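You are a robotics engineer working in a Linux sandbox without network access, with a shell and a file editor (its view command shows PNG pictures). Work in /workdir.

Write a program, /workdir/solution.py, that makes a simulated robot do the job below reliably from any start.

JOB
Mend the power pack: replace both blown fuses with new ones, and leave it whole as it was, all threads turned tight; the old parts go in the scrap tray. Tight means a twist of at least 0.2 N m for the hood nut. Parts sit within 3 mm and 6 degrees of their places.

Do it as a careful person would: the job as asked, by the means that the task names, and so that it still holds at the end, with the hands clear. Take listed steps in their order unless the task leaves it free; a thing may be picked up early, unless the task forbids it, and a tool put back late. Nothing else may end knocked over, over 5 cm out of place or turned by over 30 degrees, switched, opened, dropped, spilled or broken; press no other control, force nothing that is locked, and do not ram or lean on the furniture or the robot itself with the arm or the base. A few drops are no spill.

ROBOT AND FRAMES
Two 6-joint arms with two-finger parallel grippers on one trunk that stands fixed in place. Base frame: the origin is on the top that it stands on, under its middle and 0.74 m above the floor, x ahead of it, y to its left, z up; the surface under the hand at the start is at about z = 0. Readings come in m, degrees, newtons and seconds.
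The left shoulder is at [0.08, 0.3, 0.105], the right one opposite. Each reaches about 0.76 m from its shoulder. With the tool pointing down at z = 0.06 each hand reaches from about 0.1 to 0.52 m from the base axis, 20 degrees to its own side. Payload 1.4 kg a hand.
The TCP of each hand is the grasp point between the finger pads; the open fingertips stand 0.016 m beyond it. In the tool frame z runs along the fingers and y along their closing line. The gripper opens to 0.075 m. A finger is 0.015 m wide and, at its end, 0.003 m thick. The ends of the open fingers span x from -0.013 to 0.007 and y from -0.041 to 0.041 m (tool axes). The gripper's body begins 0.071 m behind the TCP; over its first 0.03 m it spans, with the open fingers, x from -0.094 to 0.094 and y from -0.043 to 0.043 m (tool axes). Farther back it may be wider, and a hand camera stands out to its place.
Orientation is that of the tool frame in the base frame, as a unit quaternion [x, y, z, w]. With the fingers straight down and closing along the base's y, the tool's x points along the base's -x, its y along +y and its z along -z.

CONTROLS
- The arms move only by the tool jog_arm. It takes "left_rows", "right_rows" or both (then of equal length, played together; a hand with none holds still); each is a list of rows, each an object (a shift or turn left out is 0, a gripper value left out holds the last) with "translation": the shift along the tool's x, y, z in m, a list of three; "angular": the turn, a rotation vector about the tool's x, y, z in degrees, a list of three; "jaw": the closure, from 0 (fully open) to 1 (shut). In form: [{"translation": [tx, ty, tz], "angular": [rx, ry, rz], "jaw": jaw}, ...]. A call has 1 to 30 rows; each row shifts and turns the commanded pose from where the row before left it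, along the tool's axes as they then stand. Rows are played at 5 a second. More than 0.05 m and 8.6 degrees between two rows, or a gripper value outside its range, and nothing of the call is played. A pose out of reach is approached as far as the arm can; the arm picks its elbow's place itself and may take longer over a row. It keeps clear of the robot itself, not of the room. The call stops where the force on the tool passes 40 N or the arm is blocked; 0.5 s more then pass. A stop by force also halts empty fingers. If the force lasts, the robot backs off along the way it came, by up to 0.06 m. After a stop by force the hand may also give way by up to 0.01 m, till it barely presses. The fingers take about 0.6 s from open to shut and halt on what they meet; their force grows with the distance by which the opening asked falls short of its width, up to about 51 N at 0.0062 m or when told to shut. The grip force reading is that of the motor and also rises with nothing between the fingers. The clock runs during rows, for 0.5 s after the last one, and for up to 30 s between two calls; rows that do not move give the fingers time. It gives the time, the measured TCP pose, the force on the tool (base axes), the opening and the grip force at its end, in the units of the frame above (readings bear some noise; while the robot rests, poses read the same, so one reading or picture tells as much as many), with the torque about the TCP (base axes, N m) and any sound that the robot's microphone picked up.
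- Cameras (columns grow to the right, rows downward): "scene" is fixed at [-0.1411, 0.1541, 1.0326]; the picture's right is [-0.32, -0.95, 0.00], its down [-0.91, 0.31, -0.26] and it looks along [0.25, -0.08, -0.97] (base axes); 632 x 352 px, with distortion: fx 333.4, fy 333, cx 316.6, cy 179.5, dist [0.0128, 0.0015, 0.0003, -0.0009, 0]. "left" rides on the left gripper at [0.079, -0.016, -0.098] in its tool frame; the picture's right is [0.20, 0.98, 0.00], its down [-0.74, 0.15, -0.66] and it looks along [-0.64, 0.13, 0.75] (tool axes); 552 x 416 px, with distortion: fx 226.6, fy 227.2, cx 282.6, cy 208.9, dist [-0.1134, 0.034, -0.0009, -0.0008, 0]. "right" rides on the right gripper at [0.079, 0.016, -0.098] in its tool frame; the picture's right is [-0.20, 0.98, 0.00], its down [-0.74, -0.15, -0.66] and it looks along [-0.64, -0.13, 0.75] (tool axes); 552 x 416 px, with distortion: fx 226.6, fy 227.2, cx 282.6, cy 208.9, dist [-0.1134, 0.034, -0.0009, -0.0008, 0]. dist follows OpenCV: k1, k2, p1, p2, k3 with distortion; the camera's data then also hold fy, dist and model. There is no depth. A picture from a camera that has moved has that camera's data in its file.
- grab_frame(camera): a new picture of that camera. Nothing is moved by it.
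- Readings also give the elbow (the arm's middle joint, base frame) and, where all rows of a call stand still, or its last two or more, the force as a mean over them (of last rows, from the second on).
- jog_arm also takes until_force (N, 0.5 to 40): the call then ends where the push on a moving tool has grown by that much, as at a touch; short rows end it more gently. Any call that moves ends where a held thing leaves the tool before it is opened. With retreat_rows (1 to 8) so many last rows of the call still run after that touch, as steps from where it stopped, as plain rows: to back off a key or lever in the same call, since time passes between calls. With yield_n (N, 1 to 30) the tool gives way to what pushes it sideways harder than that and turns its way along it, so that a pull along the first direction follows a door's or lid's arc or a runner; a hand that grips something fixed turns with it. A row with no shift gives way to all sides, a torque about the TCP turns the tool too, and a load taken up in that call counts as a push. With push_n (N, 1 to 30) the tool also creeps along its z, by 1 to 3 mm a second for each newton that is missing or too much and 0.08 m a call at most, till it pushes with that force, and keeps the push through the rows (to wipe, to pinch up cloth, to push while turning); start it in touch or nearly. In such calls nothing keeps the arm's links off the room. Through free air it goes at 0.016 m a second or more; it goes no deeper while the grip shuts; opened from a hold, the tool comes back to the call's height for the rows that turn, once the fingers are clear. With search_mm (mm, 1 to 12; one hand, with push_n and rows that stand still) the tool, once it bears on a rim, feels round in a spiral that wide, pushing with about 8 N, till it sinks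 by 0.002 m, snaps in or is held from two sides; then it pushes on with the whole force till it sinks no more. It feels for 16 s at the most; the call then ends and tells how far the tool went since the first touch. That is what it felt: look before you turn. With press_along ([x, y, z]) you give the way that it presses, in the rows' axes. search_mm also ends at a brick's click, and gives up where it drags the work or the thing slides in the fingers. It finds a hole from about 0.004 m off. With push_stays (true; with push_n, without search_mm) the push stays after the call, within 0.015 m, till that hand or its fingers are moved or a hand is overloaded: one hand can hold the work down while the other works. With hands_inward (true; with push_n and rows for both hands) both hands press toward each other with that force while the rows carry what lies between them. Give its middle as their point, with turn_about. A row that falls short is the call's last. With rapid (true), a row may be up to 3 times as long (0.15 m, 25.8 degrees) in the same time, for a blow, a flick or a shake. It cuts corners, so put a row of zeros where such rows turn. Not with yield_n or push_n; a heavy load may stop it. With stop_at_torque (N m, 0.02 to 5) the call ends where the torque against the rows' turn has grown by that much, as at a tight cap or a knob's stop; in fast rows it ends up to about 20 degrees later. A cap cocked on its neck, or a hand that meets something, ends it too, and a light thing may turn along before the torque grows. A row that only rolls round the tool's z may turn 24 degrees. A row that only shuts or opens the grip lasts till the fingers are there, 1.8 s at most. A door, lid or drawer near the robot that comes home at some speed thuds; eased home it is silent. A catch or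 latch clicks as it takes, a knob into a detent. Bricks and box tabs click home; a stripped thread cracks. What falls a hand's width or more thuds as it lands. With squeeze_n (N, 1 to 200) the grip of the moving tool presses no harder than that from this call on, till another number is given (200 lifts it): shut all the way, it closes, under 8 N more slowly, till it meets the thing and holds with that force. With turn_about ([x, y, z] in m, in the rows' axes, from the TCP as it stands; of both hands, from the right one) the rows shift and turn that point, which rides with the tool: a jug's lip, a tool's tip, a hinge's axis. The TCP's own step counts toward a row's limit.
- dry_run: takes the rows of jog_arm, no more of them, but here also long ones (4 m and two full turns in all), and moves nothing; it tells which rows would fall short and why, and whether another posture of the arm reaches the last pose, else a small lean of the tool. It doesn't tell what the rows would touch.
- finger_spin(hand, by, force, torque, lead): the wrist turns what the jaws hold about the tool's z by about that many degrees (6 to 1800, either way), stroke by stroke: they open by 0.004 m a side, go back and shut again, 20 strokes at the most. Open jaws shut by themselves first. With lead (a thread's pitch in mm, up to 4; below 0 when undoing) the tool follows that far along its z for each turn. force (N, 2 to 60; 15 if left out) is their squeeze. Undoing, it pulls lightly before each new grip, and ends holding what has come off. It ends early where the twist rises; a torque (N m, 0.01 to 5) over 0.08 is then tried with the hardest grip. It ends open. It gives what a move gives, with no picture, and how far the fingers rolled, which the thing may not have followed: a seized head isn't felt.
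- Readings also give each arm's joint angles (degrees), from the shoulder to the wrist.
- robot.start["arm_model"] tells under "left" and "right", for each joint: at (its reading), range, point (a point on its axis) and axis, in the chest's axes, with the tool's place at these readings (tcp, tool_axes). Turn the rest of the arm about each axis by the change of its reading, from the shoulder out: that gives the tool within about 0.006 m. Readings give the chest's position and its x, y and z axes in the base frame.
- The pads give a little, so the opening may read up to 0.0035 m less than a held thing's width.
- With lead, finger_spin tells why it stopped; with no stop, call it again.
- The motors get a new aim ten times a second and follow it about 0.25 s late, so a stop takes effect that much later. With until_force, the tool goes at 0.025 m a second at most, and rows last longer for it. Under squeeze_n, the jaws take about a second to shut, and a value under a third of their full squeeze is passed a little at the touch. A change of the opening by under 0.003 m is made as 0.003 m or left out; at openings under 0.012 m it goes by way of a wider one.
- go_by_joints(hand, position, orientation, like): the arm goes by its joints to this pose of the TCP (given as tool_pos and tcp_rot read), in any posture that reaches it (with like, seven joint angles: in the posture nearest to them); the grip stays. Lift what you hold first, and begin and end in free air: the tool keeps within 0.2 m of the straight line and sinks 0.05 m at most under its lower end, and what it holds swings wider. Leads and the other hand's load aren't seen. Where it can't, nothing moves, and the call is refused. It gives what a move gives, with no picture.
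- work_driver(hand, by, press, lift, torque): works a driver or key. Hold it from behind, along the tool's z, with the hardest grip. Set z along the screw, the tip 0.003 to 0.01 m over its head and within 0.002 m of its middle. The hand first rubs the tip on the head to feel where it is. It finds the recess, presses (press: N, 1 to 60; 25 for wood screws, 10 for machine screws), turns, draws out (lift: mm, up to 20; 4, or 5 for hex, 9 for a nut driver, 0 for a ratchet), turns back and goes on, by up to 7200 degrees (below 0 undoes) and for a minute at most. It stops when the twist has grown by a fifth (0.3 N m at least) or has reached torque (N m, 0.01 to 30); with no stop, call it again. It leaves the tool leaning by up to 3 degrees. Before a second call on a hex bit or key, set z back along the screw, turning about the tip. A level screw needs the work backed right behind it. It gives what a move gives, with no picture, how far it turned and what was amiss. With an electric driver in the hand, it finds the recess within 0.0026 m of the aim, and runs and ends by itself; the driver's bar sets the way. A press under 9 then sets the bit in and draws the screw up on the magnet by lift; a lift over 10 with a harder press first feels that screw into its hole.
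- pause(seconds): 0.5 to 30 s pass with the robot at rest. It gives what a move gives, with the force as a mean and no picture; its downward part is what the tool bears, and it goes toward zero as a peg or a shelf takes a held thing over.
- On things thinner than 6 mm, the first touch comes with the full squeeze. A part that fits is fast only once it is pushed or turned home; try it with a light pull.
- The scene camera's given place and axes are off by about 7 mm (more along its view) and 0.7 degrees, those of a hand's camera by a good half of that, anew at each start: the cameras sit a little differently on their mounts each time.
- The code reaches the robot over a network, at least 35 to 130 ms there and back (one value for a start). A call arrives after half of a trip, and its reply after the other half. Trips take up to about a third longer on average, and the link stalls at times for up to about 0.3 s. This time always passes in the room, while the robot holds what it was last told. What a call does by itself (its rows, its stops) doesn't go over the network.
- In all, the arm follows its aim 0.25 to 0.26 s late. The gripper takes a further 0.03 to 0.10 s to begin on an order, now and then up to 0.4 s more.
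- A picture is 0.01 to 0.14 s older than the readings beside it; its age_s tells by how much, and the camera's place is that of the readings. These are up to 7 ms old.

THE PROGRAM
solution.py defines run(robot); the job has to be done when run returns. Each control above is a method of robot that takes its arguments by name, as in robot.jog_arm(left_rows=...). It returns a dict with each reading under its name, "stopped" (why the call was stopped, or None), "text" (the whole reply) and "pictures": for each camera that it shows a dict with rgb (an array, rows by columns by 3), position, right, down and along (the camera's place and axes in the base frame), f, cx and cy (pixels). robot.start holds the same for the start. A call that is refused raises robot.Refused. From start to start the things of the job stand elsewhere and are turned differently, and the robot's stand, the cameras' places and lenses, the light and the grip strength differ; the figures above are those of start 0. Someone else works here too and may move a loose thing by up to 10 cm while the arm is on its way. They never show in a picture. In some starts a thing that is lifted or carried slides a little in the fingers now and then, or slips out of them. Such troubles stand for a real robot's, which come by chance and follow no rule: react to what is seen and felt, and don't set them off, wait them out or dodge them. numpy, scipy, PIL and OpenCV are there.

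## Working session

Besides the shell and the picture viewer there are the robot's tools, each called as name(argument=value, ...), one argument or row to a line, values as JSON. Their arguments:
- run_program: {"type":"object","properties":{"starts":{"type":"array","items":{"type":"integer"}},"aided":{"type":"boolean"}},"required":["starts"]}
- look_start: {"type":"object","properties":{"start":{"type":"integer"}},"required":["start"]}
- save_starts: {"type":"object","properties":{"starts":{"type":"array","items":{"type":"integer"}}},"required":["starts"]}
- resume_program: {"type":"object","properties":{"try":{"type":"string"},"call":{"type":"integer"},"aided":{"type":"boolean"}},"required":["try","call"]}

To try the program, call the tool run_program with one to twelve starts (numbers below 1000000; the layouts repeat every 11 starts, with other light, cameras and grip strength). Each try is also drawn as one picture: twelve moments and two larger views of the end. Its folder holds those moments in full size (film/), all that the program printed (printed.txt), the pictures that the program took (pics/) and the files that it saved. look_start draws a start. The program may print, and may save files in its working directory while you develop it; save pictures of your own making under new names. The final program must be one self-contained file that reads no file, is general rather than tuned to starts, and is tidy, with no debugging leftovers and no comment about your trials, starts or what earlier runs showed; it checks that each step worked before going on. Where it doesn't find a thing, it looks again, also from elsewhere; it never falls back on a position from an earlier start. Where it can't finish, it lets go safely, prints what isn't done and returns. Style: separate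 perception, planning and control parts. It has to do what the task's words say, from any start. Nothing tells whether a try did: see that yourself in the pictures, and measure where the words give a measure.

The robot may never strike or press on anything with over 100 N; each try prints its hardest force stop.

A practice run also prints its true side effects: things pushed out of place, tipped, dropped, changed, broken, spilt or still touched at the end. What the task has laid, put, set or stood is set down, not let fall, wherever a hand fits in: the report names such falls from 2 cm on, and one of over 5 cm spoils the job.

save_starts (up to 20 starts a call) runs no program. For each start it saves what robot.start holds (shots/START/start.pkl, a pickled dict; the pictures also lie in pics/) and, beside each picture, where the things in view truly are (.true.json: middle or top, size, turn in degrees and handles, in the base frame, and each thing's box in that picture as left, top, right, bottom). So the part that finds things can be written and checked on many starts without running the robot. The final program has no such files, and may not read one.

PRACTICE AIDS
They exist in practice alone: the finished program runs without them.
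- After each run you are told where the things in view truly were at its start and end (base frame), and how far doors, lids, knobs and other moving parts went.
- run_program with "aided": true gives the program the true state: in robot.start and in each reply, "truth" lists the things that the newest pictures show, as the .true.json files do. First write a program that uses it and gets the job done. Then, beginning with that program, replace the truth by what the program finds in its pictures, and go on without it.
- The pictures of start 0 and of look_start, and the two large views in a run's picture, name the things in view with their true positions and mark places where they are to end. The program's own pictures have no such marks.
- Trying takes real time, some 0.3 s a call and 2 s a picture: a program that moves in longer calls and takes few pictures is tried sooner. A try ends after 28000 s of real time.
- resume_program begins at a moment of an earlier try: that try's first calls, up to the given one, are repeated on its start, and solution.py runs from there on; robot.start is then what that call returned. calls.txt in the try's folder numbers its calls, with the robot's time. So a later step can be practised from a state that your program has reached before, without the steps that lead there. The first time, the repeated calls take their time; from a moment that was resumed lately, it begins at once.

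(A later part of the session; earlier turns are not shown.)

```bash
cd /workdir/src && ls -la && wc -l p*.py && cat p0*.py p1*.py
```

```text
total 244
drwxr-xr-x  2 agent agent  4096 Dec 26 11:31 .
drwxr-xr-x 11 agent agent  4096 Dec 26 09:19 ..
-rw-r--r--  1 agent agent   342 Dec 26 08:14 build.py
-rw-r--r--  1 agent agent  3883 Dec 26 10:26 dev_wrap.py
-rw-r--r--  1 agent agent 95953 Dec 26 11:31 main.py
-rw-r--r--  1 agent agent   600 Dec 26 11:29 p0_head.py
-rw-r--r--  1 agent agent 10302 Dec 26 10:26 p1_geometry.py
-rw-r--r--  1 agent agent 33289 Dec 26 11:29 p2_perception.py
-rw-r--r--  1 agent agent 15071 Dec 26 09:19 p3_planning.py
-rw-r--r--  1 agent agent 14777 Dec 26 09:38 p4_control.py
-rw-r--r--  1 agent agent 21914 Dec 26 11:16 p5_job.py
-rwxr-xr-x  1 agent agent   285 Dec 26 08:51 rs.sh
-rw-r--r--  1 agent agent  1423 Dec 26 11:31 x_dry.py
-rw-r--r--  1 agent agent  1317 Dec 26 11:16 x_fuse.py
-rw-r--r--  1 agent agent  2345 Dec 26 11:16 x_job.py
-rw-r--r--  1 agent agent  2995 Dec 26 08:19 x_survey.py
-rw-r--r--  1 agent agent   652 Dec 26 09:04 x_t.py
   18 p0_head.py
  240 p1_geometry.py
  654 p2_perception.py
  272 p3_planning.py
  328 p4_control.py
  469 p5_job.py
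 1981 total
"""Mends the power pack: both blown fuses go to the scrap tray, two new ones go in,
and the hood is put back and screwed tight.

Lengths are in metres and angles in degrees. A pose is a 4 x 4 matrix in the base frame.
The file has five parts: geometry, perception, planning, control and the job itself.
"""
import copy
import functools
import itertools
from dataclasses import dataclass, field, replace

import cv2
import numpy as np
from scipy.ndimage import map_coordinates
from scipy.optimize import least_squares
from scipy.spatial import ConvexHull
from scipy.spatial.transform import Rotation

# ======================================================================================
# Geometry: frames, the arms' kinematics and the shapes of the things
# ======================================================================================

X, Y, Z = np.eye(3)
FINGERS_DOWN = np.diag([-1.0, 1.0, -1.0])
HALF_TURN = np.diag([-1.0, -1.0, 1.0, 1.0])
inverse = np.linalg.inv


def turn(vector):
    """The rotation for a rotation vector in degrees."""
    return cv2.Rodrigues(np.radians(np.asarray(vector, float)))[0]


def turn_between(start, end):
    """The rotation vector (base axes) that turns one pose into another."""
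    return Rotation.from_matrix(end[:3, :3] @ start[:3, :3].T).as_rotvec(degrees=True)


def frame(position=(0, 0, 0), rotation=np.eye(3)):
    pose = np.eye(4)
    pose[:3, :3], pose[:3, 3] = rotation, position
    return pose


def level(position, yaw=0.0):
    return frame(position, turn(yaw * Z))


def levelled(pose, height=0.0):
    """The pose with its tilt taken out, at this height."""
    return level((*pose[:2, 3], height), yaw_of(pose))


def pointing_down(position, yaw):
    """A tool pose; at yaw 0 the hand's camera is on the side toward -x."""
    return frame(position, turn(yaw * Z) @ FINGERS_DOWN)


def shifted(pose, by):
    return frame(pose[:3, 3] + by, pose[:3, :3])


def turned(pose, vector):
    """The pose turned about its own origin by a rotation vector in base axes."""
    return frame(pose[:3, 3], turn(vector) @ pose[:3, :3])


def apply(pose, points):
    return np.asarray(points, float) @ pose[:3, :3].T + pose[:3, 3]


def yaw_of(pose):
    return np.degrees(np.arctan2(pose[1, 0], pose[0, 0]))


def tilt_of(pose):
    return np.degrees(np.arccos(np.clip(pose[2, 2], -1, 1)))


def apart(a, b):
    """The horizontal distance between two poses."""
    return np.linalg.norm(a[:2, 3] - b[:2, 3])


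def wrapped(degrees, period=360):
    return (degrees + period / 2) % period - period / 2


def aligned(pose, like):
    """The pose, or the same turned half round, whichever is more like another."""
    return pose if pose[:2, 0] @ like[:2, 0] >= 0 else pose @ HALF_TURN


def unit(vectors):
    return vectors / np.maximum(np.linalg.norm(vectors, axis=-1, keepdims=True), 1e-12)


def heading(degrees):
    return turn(degrees * Z) @ X


def lattice(low, high, step):
    """Points that fill a box, at most a step apart."""
    counts = np.ceil(np.subtract(high, low) / step - 1e-6).astype(int) + 1
    return np.array(list(itertools.product(*(np.linspace(*axis) for axis in zip(low, high, counts)))))


def straight_line(start, end, step, turn_step=7.0):
    """Evenly spaced poses from just after start up to end."""
    shift, rotation = end[:3, 3] - start[:3, 3], turn_between(start, end)
    count = int(np.ceil(max(np.linalg.norm(shift) / step, np.linalg.norm(rotation) / turn_step, 1)))
    return [turned(shifted(start, shift * t), rotation * t) for t in np.arange(1, count + 1) / count]


class Kinematics:
    """One arm. Its true joint angles are the motors' readings plus `offsets`."""

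    LIMITS = np.array([[-148, 173], [-88, 118], [2, 175], [-88, 88], [2, 178], [-118, 118]], float)
    UPPER_ARM, FOREARM, WRIST, TOOL = 0.264, (0.245, 0, 0.06), 0.074, np.array([0.044, 0, 0.1663])

    def __init__(self, side):
        self.sign = 1 if side == "left" else -1
        self.base = np.array([0.06, 0.3 * self.sign, 0.105])
        self.offsets = np.zeros(6)

    def skeleton(self, q):
        """The shoulder, the elbow, the wrist's frame (x pointing outward) and the tool's pose."""
        plane = turn(-self.sign * q[0] * Z)
        shoulder = self.base + plane @ (0.02 * X)
        elbow = shoulder + plane @ turn(q[1] * Y) @ (self.UPPER_ARM * Z)
        pitched = plane @ turn((q[1] + q[2] + q[3] - 180) * Y)
        wrist = elbow + plane @ turn((q[1] + q[2] - 90) * Y) @ self.FOREARM - pitched @ (self.WRIST * Z)
        rotation = pitched @ turn(self.sign * (q[4] - 90) * X) @ turn(self.sign * q[5] * Z) @ FINGERS_DOWN
        return shoulder, elbow, frame(wrist, pitched), frame(wrist + rotation @ self.TOOL, rotation)

    def forward(self, q):
        return self.skeleton(q)[3]

    def joints(self, pose):
        """The joint angles for a pose; where it is too far, those of the stretched arm, off limits."""
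        wrist = pose[:3, 3] - pose[:3, :3] @ self.TOOL - self.base
        bearing = np.degrees(np.arctan2(wrist[1], wrist[0]))
        hand = turn(-bearing * Z) @ pose[:3, :3] @ FINGERS_DOWN
        pitch = np.arctan2(hand[0, 2], hand[2, 2])
        roll = -np.arcsin(np.clip(hand[1, 2], -1, 1))
        spin = np.arctan2(hand[1, 0], hand[1, 1])
        out = np.hypot(wrist[0], wrist[1]) - 0.02 + self.WRIST * np.sin(pitch)
        up = wrist[2] + self.WRIST * np.cos(pitch)
        upper, fore = self.UPPER_ARM, np.linalg.norm(self.FOREARM)
        cosine = (out ** 2 + up ** 2 - upper ** 2 - fore ** 2) / (2 * upper * fore)
        if abs(cosine) > 0.98:
            return np.full(6, 999.0)
        bend = np.arccos(cosine)
        shoulder = np.arctan2(out, up) - np.arctan2(fore * np.sin(bend), upper + fore * cosine)
        elbow = bend + np.arctan2(self.FOREARM[2], self.FOREARM[0])
        return np.degrees([-self.sign * np.radians(bearing), shoulder, elbow, pitch + np.pi - shoulder - elbow,
                           self.sign * roll + np.pi / 2, self.sign * spin])

    def true_pose(self, read):
        return self.forward(self.joints(read) + self.offsets)

    def read_pose(self, true):
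        return self.forward(self.joints(true) - self.offsets)

    def slack(self, true):
        """How far the nearest joint is from its limit with the tool at this pose."""
        q = self.joints(true) - self.offsets
        return min((q - self.LIMITS[:, 0]).min(), (self.LIMITS[:, 1] - q).min())

    def bearing(self, pose):
        return np.degrees(np.arctan2(pose[1, 3] - self.base[1], pose[0, 3] - self.base[0]))

    def polar(self, radius, bearing, height):
        return np.append((self.base + radius * heading(bearing))[:2], height)


# The pack's frame lies on the table under its middle, with x along it and y toward its back.
# The hood's frame has the same origin while the hood is on.
PACK_HALF = np.array([0.09, 0.06])
DECK, HOOD_TOP, HANDLE_TOP, STUD_TOP = 0.046, 0.09, 0.118, 0.101
BOARD_HALF = np.array([0.082, 0.052])
STUDS = [np.array([x, 0, STUD_TOP]) for x in (-0.072, 0.072)]
HOLDERS = [np.array([x, -0.028, 0.0615]) for x in (-0.029, 0.029)]  # the middles of seated fuses
SLOT_PITCH, SLOT_WIDTH, SLOT_SPAN, SLOTS = 0.008, 0.00236, (0.024, 0.050), 13
NUT_RADIUS, NUT_HEIGHT, THREAD_PITCH = 0.013, 0.014, 0.001
NUT_SEATED, NUT_FREE = HOOD_TOP + NUT_HEIGHT / 2, 0.103  # the heights of its middle at the two ends of the thread
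FUSE_RADIUS, FUSE_LENGTH = 0.005, 0.038
TRAY_HALF, TRAY_FLOOR, TRAY_RIM = np.array([0.065, 0.05]), 0.004, 0.022
REST_HALF, REST_BASE, REST_TOP = np.array([0.03, 0.045]), 0.01, 0.022
CRADLES = [np.array([x, y, 0]) for x in (-0.015, 0.015) for y in (-0.024, 0.024)]  # on the fuse rest
LEAFLET_WIDTH, LEAFLET_LEAN, LEAFLET_LENGTH = 0.42, 33.0, 0.32
HANDLE_WIDTH = 0.015
HEIGHT_AT_REST = {"hood": -DECK, "nut": NUT_HEIGHT / 2, "new fuse": FUSE_RADIUS, "blown fuse": FUSE_RADIUS}  # of the origin
FINGERTIP = 0.0156  # beyond the TCP


def cylinder(radius, *heights):
    """Points on level circles about the z axis."""
    return np.array([radius * heading(angle) + height * Z for height in heights for angle in range(0, 360, 12)])


FUSE_SHAPE = [cylinder(FUSE_RADIUS, -FUSE_LENGTH / 2, FUSE_LENGTH / 2)[:, ::-1]]
TRAY_SHAPE = [np.vstack([corner + cylinder(0.008, 0, TRAY_RIM) for corner in lattice((*0.008 - TRAY_HALF, 0), (*TRAY_HALF - 0.008, 0), 1)])]
SHAPES = {"nut": [cylinder(0.0127, NUT_HEIGHT / 2), cylinder(0.003, NUT_HEIGHT / 2)], "tray": TRAY_SHAPE,
          "stud": [cylinder(0.003, HOOD_TOP - STUD_TOP, 0)], "new fuse": FUSE_SHAPE, "blown fuse": FUSE_SHAPE}


def finger_outline(z, opening):
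    """The corners of the cross-section of the finger on the +y side, at this tool z."""
    far = max(-0.005 - 0.92 * (FINGERTIP - z), -0.051)
    thickness = np.interp(z, [-0.05, -0.014, FINGERTIP], [0.0238, 0.00855, 0.0025])
    inner = opening / 2
    return np.array([[0.0067, inner, z], [0.0067, inner + thickness, z],
                     [far, inner + max(thickness / 2, 0.0025), z], [far, inner, z]])


def hand_parts(opening):
    """The hand as convex parts, each given by its corners in the tool frame."""
    heights = (FINGERTIP, -0.014, -0.035, -0.05, -0.065)
    fingers = [np.vstack([finger_outline(a, opening), finger_outline(b, opening)]) * [1, side, 1]
               for side in (1, -1) for a, b in zip(heights, heights[1:])]
    half = max(0.045, opening / 2 + 0.024)
    return fingers + [np.array(list(itertools.product((-0.094, 0.008), (-half, half), (-0.053, -0.14))))]


def box(pose, low, high):
    """An obstacle between two corners of a frame, as (inverse pose of its middle, half size)."""
    low, high = np.asarray(low, float), np.asarray(high, float)
    return inverse(pose @ frame((low + high) / 2)), (high - low) / 2


def block(pose, half, bottom, top):
    return box(pose, (-half[0], -half[1], bottom), (half[0], half[1], top))


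def corners_of(obstacle):
    to_box, half = obstacle
    return apply(inverse(to_box), lattice(-half, half, 1.0))


def boxes_of(thing):
    if thing.kind == "hood":
        return [block(thing.pose, PACK_HALF, DECK, HOOD_TOP), block(thing.pose, (0.032, 0.008), HOOD_TOP, HANDLE_TOP)]
    if thing.kind == "nut":
        return [block(thing.pose, (NUT_RADIUS, NUT_RADIUS), -NUT_HEIGHT / 2, NUT_HEIGHT / 2)]
    return [block(thing.pose, (FUSE_LENGTH / 2, FUSE_RADIUS), -FUSE_RADIUS, FUSE_RADIUS)]


def distance_to(points, obstacles):
    """Each point's distance from the nearest obstacle; below zero inside one."""
    beyond = np.array([np.abs(apply(to_box, points)) - half for to_box, half in obstacles])
    return (np.linalg.norm(np.maximum(beyond, 0), axis=-1) + np.minimum(beyond.max(-1), 0)).min(0)


TRUNK = [((0, 0, -0.05), (0, 0, 0.03), 0.05), ((0, 0, 0), (0, 0, 0.075), 0.035), ((0, 0, 0.09), (-0.14, 0, 0.5), 0.018),
         ((0.06, 0.3, 0), (0.06, 0.3, 0.1), 0.04), ((0.06, -0.3, 0), (0.06, -0.3, 0.1), 0.04)]  # rods: ends and radius
```

```bash
cd /workdir/src && cat p3*.py
```

```text
# ======================================================================================
# Planning: which grasp to take, where to set things down and which way to go
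# ======================================================================================

TRAVEL_HEIGHT = 0.15
JOINT_SLACK = 4.0
ROOM = 0.02  # the distance that a way should keep from everything


def hand_points(opening, held=None, grasp=None):
    """Points over the hand and over the underside of what it holds, in the tool frame."""
    outlines = [finger_outline(z, opening) for z in (FINGERTIP, 0.006, -0.004, -0.014, -0.025, -0.035, -0.05)]
    finger = np.vstack([np.vstack([outline, (outline + np.roll(outline, 1, 0)) / 2]) for outline in outlines])
    half = opening / 2 + 0.02
    parts = [finger, finger * [1, -1, 1],
             lattice((-0.094, -half, -0.055), (0.007, half, -0.055), 0.013),  # the fingers' slides
             lattice((-0.094, -0.043, -0.071), (0.007, 0.043, -0.071), 0.015),  # the body
             lattice((0.07, -0.03, -0.122), (0.097, 0.03, -0.095), 0.03),  # the camera
             lattice((-0.07, -0.025, -0.22), (-0.018, 0.025, -0.1), 0.052)]  # the wrist
    if held is not None:
        to_box, half = boxes_of(held)[0]
        parts.append(apply(grasp @ inverse(held.pose) @ inverse(to_box), lattice(-half, half * [1, 1, -1], 0.012)))
    return np.vstack(parts)


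WRIST_MOTOR = lattice((0.04, -0.025, -0.025), (0.1, 0.025, 0.025), 0.06)
OWN_MARGIN = 0.006


def room_at(kinematics, poses, points, obstacles):
    """For each tool pose, the least distance of the hand from the obstacles and from the robot itself."""
    shoulders, elbows, wrists, _ = zip(*(kinematics.skeleton(kinematics.joints(pose)) for pose in poses))
    cloud = np.array([np.vstack([apply(pose, points), apply(wrist, WRIST_MOTOR)]) for pose, wrist in zip(poses, wrists)])
    distances = [distance_to(cloud, obstacles)]
    for start, end, radius in TRUNK + [(np.array(shoulders)[:, None], np.array(elbows)[:, None], 0.035)]:
        offsets, rod = cloud - start, np.subtract(end, start)
        share = np.clip((offsets * rod).sum(-1) / (rod * rod).sum(-1), 0, 1)
        distances.append(np.linalg.norm(offsets - share[..., None] * rod, axis=-1) - radius - OWN_MARGIN)
    return np.min(distances, axis=(0, 2))


def within_reach(kinematics, pose):
    """The pose with the fingers leant outward by as little as the joints need, or None."""
    across = heading(kinematics.bearing(pose) - 90)
    leant = (turned(pose, lean * across) for lean in range(0, 41, 4))
    return next((candidate for candidate in leant if kinematics.slack(candidate) >= JOINT_SLACK), None)


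def joint_line(kinematics, start, end, step=0.03):
    """Poses from just after start up to end along which all joints move evenly."""
    first, last = kinematics.joints(start), kinematics.joints(end)
    for count in itertools.count(max(1, int(np.abs(last - first).max() / 12))):
        poses = [kinematics.forward(q) for q in np.linspace(first, last, count + 1)]
        if all(np.linalg.norm(a[:3, 3] - b[:3, 3]) < step and np.trace(a[:3, :3].T @ b[:3, :3]) > 2.982
               for a, b in zip(poses, poses[1:])):
            return poses[1:]


def vias(kinematics, first, last):
    """Poses to pass on a detour: nearer to the arm's foot or farther out, with the hand turning earlier or later."""
    for (swung, spun), radius in itertools.product(((0.5, 0.5), (0.7, 1), (0.3, 0), (0.5, 1), (0.5, 0)), (0.16, 0.22, 0.28)):
        shares = np.array([swung] * 5 + [spun])
        middle = kinematics.forward((1 - shares) * kinematics.joints(first) + shares * kinematics.joints(last))
        via = within_reach(kinematics, frame(kinematics.polar(radius, kinematics.bearing(middle), middle[2, 3]), middle[:3, :3]))
        if via is not None:
            yield via


def plan_ways(kinematics, start, goal, points, obstacles):
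    """Ways up, across and down to the goal: first those that keep well clear, then the closer ones."""
    def raised(pose, height):
        return pose if pose[2, 3] >= height else within_reach(kinematics, shifted(pose, (height - pose[2, 3]) * Z))

    close_ways = []
    lowest = min(start[2, 3], goal[2, 3])
    for height in [lowest] + [h for h in (0.11, TRAVEL_HEIGHT, 0.177) if h > lowest + 0.005]:
        first, last = raised(start, height), raised(goal, height)
        if first is None or last is None:
            continue
        for stops in itertools.chain([[first, last]], ([first, via, last] for via in vias(kinematics, first, last))):
            way = straight_line(start, first, 0.025) if first is not start else []
            for a, b in zip(stops, stops[1:]):
                way += joint_line(kinematics, a, b)
            way += straight_line(last, goal, 0.025) if last is not goal else []
            room = room_at(kinematics, [start] + way, points, obstacles)
            if room.min() >= min(ROOM, room[0], room[-1]):
                yield way
            elif room.min() > min(0.0, room[0], room[-1]):
                close_ways.append((len(way) + 40 * (np.maximum(1 - room / ROOM, 0) ** 2).sum(), way))
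    yield from (way for _, way in sorted(close_ways, key=lambda entry: entry[0]))


def backed_off(kinematics, tool, distance):
    """The pose this far back along the fingers."""
    return within_reach(kinematics, tool @ frame(-distance * Z))


def room_to_work(kinematics, tool, points, obstacles):
    """The room that the hand has at a pose and on the last of its way there; -1 if it is out of reach."""
    approach = [tool] + [backed_off(kinematics, tool, distance) for distance in (0.025, 0.05)]
    if kinematics.slack(tool) < JOINT_SLACK + 2 or any(pose is None for pose in approach):
        return -1.0
    return room_at(kinematics, approach, points, obstacles).min()


HOOD_LEAN = 12  # without it the wrist couldn't lift the hood clear of the studs
HOOD_GRIP_HEIGHT = HANDLE_TOP - 0.005


@dataclass(frozen=True)
class Grasp:
    """How the hand stands to a thing: turned about the vertical, leant about the jaws' line and rolled across it."""
    width: float  # of the thing between the pads
    gap: float  # beside each open finger
    yaw: float
    lean: float = 0.0
    roll: float = 0.0

    @property
    def opening(self):
        return self.width + 2 * self.gap

    @property
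    def standoff(self):
        """How much higher than planned the hand stops when its lower fingertip meets the surface."""
        return (self.opening / 2 + 0.0025) * np.sin(np.radians(abs(self.roll)))

    def tool(self, thing):
        """The tool's pose for this grasp of the thing where it is."""
        rotation = turn((yaw_of(thing.pose) + self.yaw) * Z) @ turn(self.roll * X) @ turn(-self.lean * Y) @ FINGERS_DOWN
        if thing.kind == "hood":
            return frame(apply(thing.pose, HOOD_GRIP_HEIGHT * Z), rotation) @ frame(0.004 * X)
        between_pads = np.array([-0.002 + 0.007 * np.sin(np.radians(self.lean)), 0, FINGERTIP - HEIGHT_AT_REST[thing.kind]])
        return frame(thing.pose[:3, 3] - rotation @ between_pads, rotation)

    def hold(self, thing, tool):
        """The thing's pose in the tool frame once the fingers have shut on it; its x or y points to the hand's camera."""
        seen = inverse(tool) @ thing.pose
        pitch = np.degrees(np.arctan2(-seen[0, 2], -seen[2, 2]))
        spin = 0 if thing.kind == "nut" else 90 * round(self.yaw / 90) % (360 if thing.kind == "hood" else 180)
        flip = 180 * (thing.kind == "hood")
        return frame(seen[:3, 3] * [1, 0, 1], turn(pitch * Y) @ turn(180 * X) @ turn((flip - spin) * Z))

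    def is_square(self, kind):
        """Whether the thing can be mounted straight from this grasp."""
        if kind == "hood":
            return self.lean == HOOD_LEAN and self.yaw == 0
        return self.lean == 0 and (kind == "nut" or self.yaw % 180 == 0 and abs(self.roll) <= 10)


HOOD_GRASP = Grasp(HANDLE_WIDTH, 0.012, 0, HOOD_LEAN)


def grasp_choices(kind):
    leans, rolls = (0, 10, -10, 20, -20, 30, 40), (0, 10, -10, 20, -20)
    if kind == "hood":
        return [replace(HOOD_GRASP, yaw=yaw, lean=lean * HOOD_LEAN) for yaw in (0, 180) for lean in (-1, 0, 1, 2)]
    if kind == "nut":
        return [Grasp(2 * NUT_RADIUS, 0.008, yaw, lean) for yaw in range(0, 360, 20) for lean in leans]
    across = [Grasp(2 * FUSE_RADIUS, gap, flip + askew, lean, roll) for flip in (0, 180) for lean in leans for roll in rolls
              for gap, askew in ((0.007, 0), (0.004, 0), (0.008, 18), (0.008, -18))]
    return across + [Grasp(FUSE_LENGTH, 0.005, yaw, lean) for yaw in (90, 270) for lean in leans]


def plan_grasps(world, thing, arms):
    """The possible (kinematics, grasp) pairs for a loose thing, the best first."""
    obstacles = world.obstacles(without=[thing], floor=thing.pose[2, 3] - HEIGHT_AT_REST[thing.kind])
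    choices = grasp_choices(thing.kind)
    hands = {opening: hand_points(opening) for opening in {grasp.opening for grasp in choices}}
    ranked = []
    for kinematics, grasp in itertools.product(arms, choices):
        tool = grasp.tool(thing)
        room = room_to_work(kinematics, tool, hands[grasp.opening], obstacles)
        if room > 0:
            q = kinematics.joints(tool)
            askew = 0 if thing.kind == "nut" else abs((grasp.yaw + 45) % 90 - 45)
            cost = (60 * max(0.0, 1 - room / 0.012) + 20 * (not grasp.is_square(thing.kind)) + 5e3 * max(0.0, 0.007 - grasp.gap)
                    + 0.3 * abs(grasp.lean) + 0.7 * abs(grasp.roll) + 0.6 * askew + 0.05 * abs(q[5])
                    + 2 * max(0.0, q[2] - 146) + 80 * max(0.0, apart(tool, frame(kinematics.base)) - 0.28))
            ranked.append((cost, room, kinematics, grasp))
    return sorted(ranked, key=lambda entry: entry[0])


def facing(kinematics, pose):
    """The pose, or the same turned half round, whichever has its x toward the arm's foot."""
    return aligned(pose, level((0, 0, 0), kinematics.bearing(pose) + 180))


def plan_set_downs(world, kinematics, thing, hold, opening, places):
    """Tool poses that put the held thing at one of these (cost, pose) places, the best first."""
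    points, obstacles = hand_points(opening), world.obstacles(without=[thing])
    ranked = []
    for cost, place in places:
        tool = place @ inverse(hold)
        tool = shifted(tool, -min(0.0, apply(tool, points)[:, 2].min() - place[2, 3] + HEIGHT_AT_REST[thing.kind]) * Z)
        room = room_to_work(kinematics, tool, points, obstacles)
        if room > 0:
            ranked.append((cost + 60 * max(0.0, 1 - room / ROOM) + 0.1 * abs(kinematics.joints(tool)[5]), tool))
    return [tool for _, tool in sorted(ranked, key=lambda entry: entry[0])]


def table_places(world, thing, giver, taker):
    """Bare places on the table where one arm can put a thing and another, or the same, can take it squarely, as (cost, pose)."""
    to_box, half = boxes_of(thing)[0]
    underside = apply(inverse(thing.pose) @ inverse(to_box), lattice(-half, half * [1, 1, -1], 0.02))
    spots = lattice((-0.1, -0.6, HEIGHT_AT_REST[thing.kind]), (0.4, 0.6, HEIGHT_AT_REST[thing.kind]), 0.02)
    radii = np.array([np.linalg.norm((spots - kinematics.base)[:, :2], axis=1) for kinematics in {giver, taker}])
    costs = 2000 * ((radii - 0.21) ** 2).sum(0) + 50 * np.linalg.norm((spots - thing.pose[:3, 3])[:, :2], axis=1)
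    near = (radii.max(0) < 0.4) & (radii.min(0) > 0.14)
    obstacles, places = world.obstacles(without=[thing]), []
    for yaw in range(0, 360, 30):
        footprints = spots[near, None] + apply(level((0, 0, 0), yaw), underside)
        clear = np.minimum(world.table.bare_around(footprints), distance_to(footprints, obstacles)).min(1)
        crowding = 100 * np.maximum(1 - clear / 0.08, 0) ** 2
        places += [(cost, level(spot, yaw)) for cost, spot in zip((costs[near] + crowding)[clear > 0.012], spots[near][clear > 0.012])]
    square = [grasp for grasp in grasp_choices(thing.kind) if grasp.is_square(thing.kind) and not grasp.roll]
    good = ((cost, pose) for cost, pose in sorted(places, key=lambda place: place[0])
            if any(taker.slack(grasp.tool(Thing(thing.kind, pose))) > 2 * JOINT_SLACK for grasp in square))
    return list(itertools.islice(good, 240))


def tray_places(world, thing):
    """Places in the tray for a blown fuse, as (cost, pose)."""
    obstacles = world.obstacles(without=[thing])
    poses = [world.tray @ level((x, 0, TRAY_FLOOR + FUSE_RADIUS), yaw) for x in (-0.022, 0, 0.022) for yaw in range(0, 360, 30)]
    clearances = [distance_to(apply(pose, FUSE_SHAPE[0]), obstacles).min() for pose in poses]
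    off_centre = [10 * (apart(pose, world.tray) < 0.01) for pose in poses]
    return [(cost + 40 * max(0.0, 1 - clear / ROOM), pose) for cost, clear, pose in zip(off_centre, clearances, poses) if clear > 0.004]


def stroke_range(kinematics, nut):
    """The lowest and the highest yaw to which the hand can turn about a nut at this point."""
    middle = kinematics.bearing(frame(nut))

    def fits(yaw):
        return kinematics.slack(pointing_down(nut + 0.015 * Z, yaw)) > JOINT_SLACK

    return [middle + side * next(by for by in range(0, 121, 5) if by == 120 or not fits(middle + side * (by + 10))) for side in (-1, 1)]


# ---- where to look from --------------------------------------------------------------

LOOKOUT_HEIGHT = 0.16
HOME = (-15, 0.2, 0)  # the bearing toward the other arm, the radius and the hand's spin
TOUR = [HOME, (30, 0.21, 0), (105, 0.18, -65), (70, 0.21, 0), (70, 0.21, 90)]


def station(kinematics, bearing, radius, spin):
    sign = kinematics.sign
    return within_reach(kinematics, pointing_down(kinematics.polar(radius, -sign * bearing, LOOKOUT_HEIGHT), -sign * (bearing + spin)))


def pack_lookouts(kinematics, pack):
    """Poses over the nearer half of the pack that differ as much as they can."""
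    stud = min((apply(pack, stud) for stud in STUDS), key=lambda point: np.linalg.norm(point - kinematics.base))
    for share, spin in ((0.5, 65), (1, 0), (0.5, -65)):
        at = levelled(shifted(pack, share * (stud - pack[:3, 3])), LOOKOUT_HEIGHT)
        yield within_reach(kinematics, pointing_down(at[:3, 3], kinematics.bearing(at) - kinematics.sign * spin))


def lookouts(arms, near):
    """(kinematics, pose) pairs from which to search the table, beginning near a pose."""
    rings = [(bearing, 0.19) for bearing in range(-60, 136, 32)] + [(bearing, 0.29) for bearing in range(36, 111, 24)]
    pairs = [(kinematics, station(kinematics, bearing, radius, spin))
             for kinematics in arms for bearing, radius in rings for spin in (0, -75, 75)]
    pairs = [(kinematics, pose) for kinematics, pose in pairs if pose is not None]
    chosen = []
    while pairs:  # a pose like one that was used already comes later
        costs = [apart(pose, near) + 0.1 * sum(apart(pose, used) < 0.03 for _, used in chosen)
                 + 0.05 * (bool(chosen) and kinematics is not chosen[-1][0]) for kinematics, pose in pairs]
        chosen.append(pairs.pop(int(np.argmin(costs))))
        yield chosen[-1]
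```

```bash
cd /workdir/src && cat p4*.py
```

```text
# ======================================================================================
# Control: one arm, moved in true poses
# ======================================================================================

FULL_OPENING = 0.075
MOST_ROWS = 30


class Trouble(Exception):
    """A step has not worked out."""


class Arm:
    """`read` is the tool's pose as the motors tell it, and `aim` the pose that they are told to hold."""

    def __init__(self, robot, side):
        self.robot, self.side = robot, side
        self.kinematics = Kinematics(side)
        self.held = self.hold = None  # the thing in the fingers and its pose in the tool frame
        self.is_square = False  # whether it can be mounted from this hold
        self.is_shut = False
        self.sounds = []
        self.take(robot.start)
        self.aim = self.read
        picture = robot.start["pictures"][side]
        self.mount = calibrate_mount(picture, self.opening, inverse(self.read) @ stated_camera_pose(picture))
        self.tint = camera_tint(picture, self.opening, self.mount)

    @property
    def pose(self):
        return self.kinematics.true_pose(self.read)

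    def take(self, reply):
        self.read = frame(reply[f"{self.side}_tool_pos"], Rotation.from_quat(reply[f"{self.side}_tcp_rot"]).as_matrix())
        self.opening = reply[f"{self.side}_grip_width"]
        self.sounds.append(str(reply.get("heard", "")))
        if self.held is not None:
            self.held.pose = self.pose @ self.hold

    def look(self):
        view = View(self.robot.grab_frame(camera=self.side)["pictures"][self.side], self.pose @ self.mount, self.tint)
        view.block(apply(self.pose, corners) for corners in hand_parts(self.opening))
        return view

    def rows(self, aims):
        steps = (inverse(last) @ aim for last, aim in zip([self.aim] + aims, aims))
        return [{"translation": step[:3, 3].tolist(), "angular": turn_between(np.eye(4), step).tolist()} for step in steps]

    def play(self, aims, opening=None, **options):
        """Sends the motors through these aims. Returns whether that went to its end."""
        for first in range(0, len(aims), MOST_ROWS):
            part = aims[first:first + MOST_ROWS]
            rows = self.rows(part)
            if opening is not None:
                rows[0]["jaw"], self.is_shut = 1 - opening / FULL_OPENING, opening == 0
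            reply = self.robot.jog_arm(**{f"{self.side}_rows": rows}, **options)
            self.take(reply)
            self.aim = self.read if reply["stopped"] else part[-1]
            if self.held is not None and "left the tool" in str(reply["stopped"]):
                lost = self.held
                lost.place = self.held = None
                raise Trouble(f"the {lost.kind} slipped out of the fingers")
            if reply["stopped"]:
                return False
        return True

    def relax(self):
        """With nothing pressing on the tool, the aim can be no farther from it than the joints' friction allows."""
        shift = np.clip(self.aim[:3, 3] - self.read[:3, 3], -0.0015, 0.0015)
        self.aim = turned(shifted(self.read, shift), np.clip(turn_between(self.read, self.aim), -0.3, 0.3))

    def press(self, goal, step=0.004, turn_step=7.0, **options):
        """Aims along a straight line, whatever is in the way. Returns whether nothing stopped the move."""
        if goal is None:
            raise Trouble(f"the {self.side} hand doesn't reach that far")
        return self.play(straight_line(self.aim, self.kinematics.read_pose(goal), step, turn_step), **options)

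    def move(self, goal, step=0.015, **options):
        """Goes along a straight line through free air."""
        if not self.press(goal, step, **options):
            raise Trouble(f"the {self.side} hand met something")
        self.relax()

    def settle(self, goal, tolerance=0.0007):
        """Corrects the aim till the tool has come to the goal."""
        wanted = self.kinematics.read_pose(goal)
        for _ in range(5):
            self.relax()
            shift, rotation = wanted[:3, 3] - self.read[:3, 3], turn_between(self.read, wanted)
            if np.abs(shift * [1, 1, 0.6]).max() < tolerance and np.abs(rotation).max() < 0.5:
                break
            self.play(straight_line(self.aim, turned(shifted(self.aim, 0.8 * shift), 0.7 * rotation), 0.015))
        self.relax()

    def reaches(self, way):
        """Whether the robot can follow these poses without meeting itself."""
        aims = [self.kinematics.read_pose(pose) for pose in way[::-1][::len(way) // MOST_ROWS + 1][::-1]]
        return "fall short" not in self.robot.dry_run(**{f"{self.side}_rows": self.rows(aims)})["text"]

    def go(self, goal, world, opening=None, then=()):
        """Travels to the goal clear of all that is known, if there is a way and it can go on from there through `then`."""
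        points = hand_points(max(self.opening, opening or 0), self.held, self.hold)
        ways = plan_ways(self.kinematics, self.pose, goal, points, world.obstacles(without=[self.held]))
        way = next((way for way in itertools.islice(ways, 4) if self.reaches(way + list(then))), None)
        if way is None:
            return False
        if not self.play([self.kinematics.read_pose(pose) for pose in way], opening):
            raise Trouble(f"the {self.side} hand was stopped on its way")
        self.relax()
        return True

    def leave_start(self):
        """Swings out to the side before drawing back, since something tall may stand right under the hand."""
        kinematics = self.kinematics
        swung = kinematics.joints(self.pose)
        swung[0] = min(-kinematics.sign * kinematics.bearing(self.pose), HOME[0])
        self.release(0.02)
        self.play(joint_line(kinematics, self.pose, kinematics.forward(swung)))
        self.move(station(kinematics, swung[0], *HOME[1:]), step=0.02)

    def back_off(self, distance):
        goal = backed_off(self.kinematics, self.pose, distance)
        if goal is not None:
            self.move(goal, step=0.01)

    def touch(self, goal, beyond=0.007):
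        """Comes down on what is expected at the goal and stays there lightly. Returns how far above it that is."""
        for _ in range(3):
            pressed = self.press(shifted(goal, -beyond * Z), until_force=6)
            if pressed or self.pose[2, 3] < goal[2, 3] + 0.002:
                break
        above = self.pose[2, 3] - goal[2, 3]
        self.stop_pressing()
        return above

    def stop_pressing(self):
        if self.aim is not self.read:
            self.play(straight_line(self.aim, self.read, 0.01))

    def grip(self, squeeze=200):
        """Shuts the fingers and returns how wide the thing between them reads."""
        self.play([self.aim], opening=0.0, squeeze_n=squeeze)
        self.relax()
        return self.opening

    def carry(self, thing, hold, square=True):
        self.held, self.hold, self.is_square = thing, hold, square
        thing.place, thing.pose = "hand", self.pose @ hold

    def release(self, opening, place=None):
        """Opens the fingers; what they held is then at this place."""
        if self.held is not None:
            self.held.place, self.held = place, None
        self.play([self.aim], opening=opening)
        self.relax()

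    def heard(self, sound):
        """Whether there was such a sound since this was last asked."""
        sounds, self.sounds = self.sounds, []
        return any(sound in text for text in sounds)

    def twist(self):
        """How far the tool lags behind its aim about the vertical, which grows with the torque."""
        return turn_between(self.read, self.aim)[2]


def check_width(arm, width, what):
    """The pads give a little, so a thing reads somewhat thinner than it is."""
    if not width - 0.004 < arm.opening < width + 0.0015:
        raise Trouble(f"the fingers didn't shut on the {what}")


class NutWork:
    """Turns a nut on its stud, stroke by stroke. The nut's pose follows the thread."""

    OPENING, SQUEEZE, DEPTH = 0.04, 30, 0.012
    TIGHT_LAG = 2.6  # beyond the lag of free turning; the wrist gives about 7 degrees per N m

    def __init__(self, arm, nut, middle):
        self.arm, self.nut = arm, nut
        self.low, self.high = stroke_range(arm.kinematics, middle)
        self.axis, self.height = middle[:2].copy(), middle[2]
        self.hold = frame(self.DEPTH * Z, turn(180 * X))

    @property
    def yaw(self):
        middle = (self.low + self.high) / 2
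        return middle + wrapped(yaw_of(self.arm.pose) - 180 - middle)

    def tool(self, yaw, above=0.0):
        return level((*self.axis, self.height + above), yaw + 180) @ inverse(self.hold)

    def swing(self, to, above, **options):
        yaws = np.linspace(self.yaw, to, 2 + int(abs(to - self.yaw) / 18))[1:]
        return self.arm.play([self.arm.kinematics.read_pose(self.tool(yaw, above)) for yaw in yaws], rapid=True, **options)

    def stroke(self, to, above=0.0, **options):
        """Turns the gripped nut. Returns by how many turns, and whether that went to its end."""
        start = self.yaw
        done = self.swing(to, above, **options)
        turns = (self.yaw - start) / 360
        self.height = np.clip(self.height + turns * THREAD_PITCH, NUT_SEATED, NUT_FREE)
        self.nut.pose = level((*self.axis, self.height))
        return abs(turns), done

    def regrip(self, yaw, squeeze):
        self.arm.release(self.OPENING, "pack")
        self.hold = frame(self.DEPTH * Z, turn(180 * X))
        self.swing(yaw, 0.001)
        self.arm.settle(self.tool(yaw, 0.001), tolerance=0.0012)
        self.arm.grip(squeeze)
        check_width(self.arm, 2 * NUT_RADIUS, "nut")

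    def comes_up(self):
        """Pulls lightly at the gripped nut."""
        start = self.arm.pose
        self.arm.press(shifted(start, 0.011 * Z))
        if self.arm.pose[2, 3] - start[2, 3] > 0.0055:
            return True
        self.arm.press(start)
        return False

    def undo(self):
        """Ends with the nut in the fingers, just over the stud."""
        turned_by = 0.0
        while turned_by < 10:
            self.regrip(self.low, self.SQUEEZE)
            turned_by += self.stroke(self.high, 0.001)[0]
            if self.height > NUT_FREE - 0.001 and self.comes_up():
                return self.arm.carry(self.nut, self.hold)
        raise Trouble("the nut doesn't come off")

    def start_thread(self):
        """Sets the held nut over the stud's tip, feeling around for it if it doesn't drop on at once."""
        arm, yaw, stud = self.arm, self.yaw, self.axis
        self.hold = arm.hold
        rings = [(0, 0)] + [(0.0013, angle) for angle in range(0, 360, 60)] + [(0.0026, angle) for angle in range(0, 360, 30)]
        for radius, angle in rings:
            self.axis = stud + radius * heading(angle)[:2]
            arm.settle(self.tool(yaw, 0.009), tolerance=0.0005)
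            arm.press(self.tool(yaw, -0.005), step=0.003)
            if arm.pose[2, 3] < self.tool(yaw, 0.0025)[2, 3]:
                self.axis = (stud + self.axis) / 2
                arm.held, self.nut.place = None, "pack"
                return
            arm.move(self.tool(yaw, 0.009))
        raise Trouble("the nut doesn't go onto its stud")

    def tighten(self, free_lag):
        """Turns the nut on in small steps with the hardest grip. Returns whether that made it tight."""
        self.regrip(self.yaw + 30 * ((self.high - self.yaw) // 30), 200)
        start, most = self.yaw, 0.0
        for step in range(1, 17):
            self.arm.press(self.tool(start - 4 * step))
            most = max(most, -self.arm.twist() - free_lag)
            if most > self.TIGHT_LAG or step > 8 and most < 0.8:
                break
        return most > 0.75 * self.TIGHT_LAG

    def do_up(self):
        """Runs the gripped nut down and tightens it. Returns whether it got as far as its seat."""
        turned_by, lags = 0.0, []
        while turned_by < 9:
            turns, free = self.stroke(self.low, -0.003 if turned_by < 1.5 else -0.0005, stop_at_torque=0.15)
            turned_by += turns
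            lag = -self.arm.twist()
            if free and lag < 1.5 + min(lags, default=lag):
                lags.append(lag)
            elif self.tighten(np.median(lags or [0.6])):
                self.arm.release(self.OPENING)
                return self.height < NUT_SEATED + 1.5 * THREAD_PITCH
            self.regrip(self.high, self.SQUEEZE)
        raise Trouble("the nut doesn't get tight")


class ClipWork:
    """Takes a fuse out of its clips or puts one in. `along` counts toward the hand's camera."""

    OPENING = 0.02
    HOLD = frame((-0.002, 0, FINGERTIP - FUSE_RADIUS), turn(180 * X))

    def __init__(self, arm, seat):
        self.arm, self.seat = arm, facing(arm.kinematics, seat)

    def tool(self, along=0.0, up=0.0, lean=0.0):
        hold = self.HOLD if self.arm.held is None else self.arm.hold
        return self.seat @ frame((along, 0, up), turn(lean * Y)) @ inverse(hold)

    def rise(self):
        """How far the hand is above where it holds a seated fuse."""
        return self.arm.pose[2, 3] - self.tool()[2, 3]

    def pull(self, fuse):
        arm = self.arm
        arm.move(self.tool(), step=0.005)
        arm.settle(self.tool(), tolerance=0.001)
        arm.grip()
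        check_width(arm, 2 * FUSE_RADIUS, fuse.kind)
        hold = frame((inverse(arm.pose) @ self.seat)[:3, 3] * [1, 0, 1], turn(180 * X))
        for up in (0.028, 0.038, 0.048):
            arm.press(within_reach(arm.kinematics, self.tool(up=up)), step=0.005)
            if self.rise() > up - 0.008:
                check_width(arm, 2 * FUSE_RADIUS, fuse.kind)
                arm.relax()
                return arm.carry(fuse, hold)
        arm.press(self.tool())
        raise Trouble("the fuse doesn't come out")

    def ready(self):
        """The pose from which a held fuse goes in."""
        return self.tool(-0.003, 0.014, 9)

    def push_in(self):
        """Dips the near end into its clip, slides it against the end stop, levels the fuse and presses it home."""
        arm = self.arm
        arm.press(self.tool(-0.003, 0.005, 9), step=0.003)
        up = self.rise()
        arm.press(self.tool(-0.003, up, 9))
        arm.press(self.tool(0.009, up - 0.001, 9), step=0.003)
        arm.press(self.tool(0.008, up - 0.005), step=0.003, turn_step=3)
        arm.heard("snap")
        for depth in (0.022, 0.032):
            arm.press(self.tool(0.004, -depth))
            arm.press(self.tool(0, -0.002), step=0.01)
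            if arm.heard("snap") and self.rise() < 0.004 or self.rise() < 0.001:
                return True
        arm.move(self.ready(), step=0.005)
        return False
```

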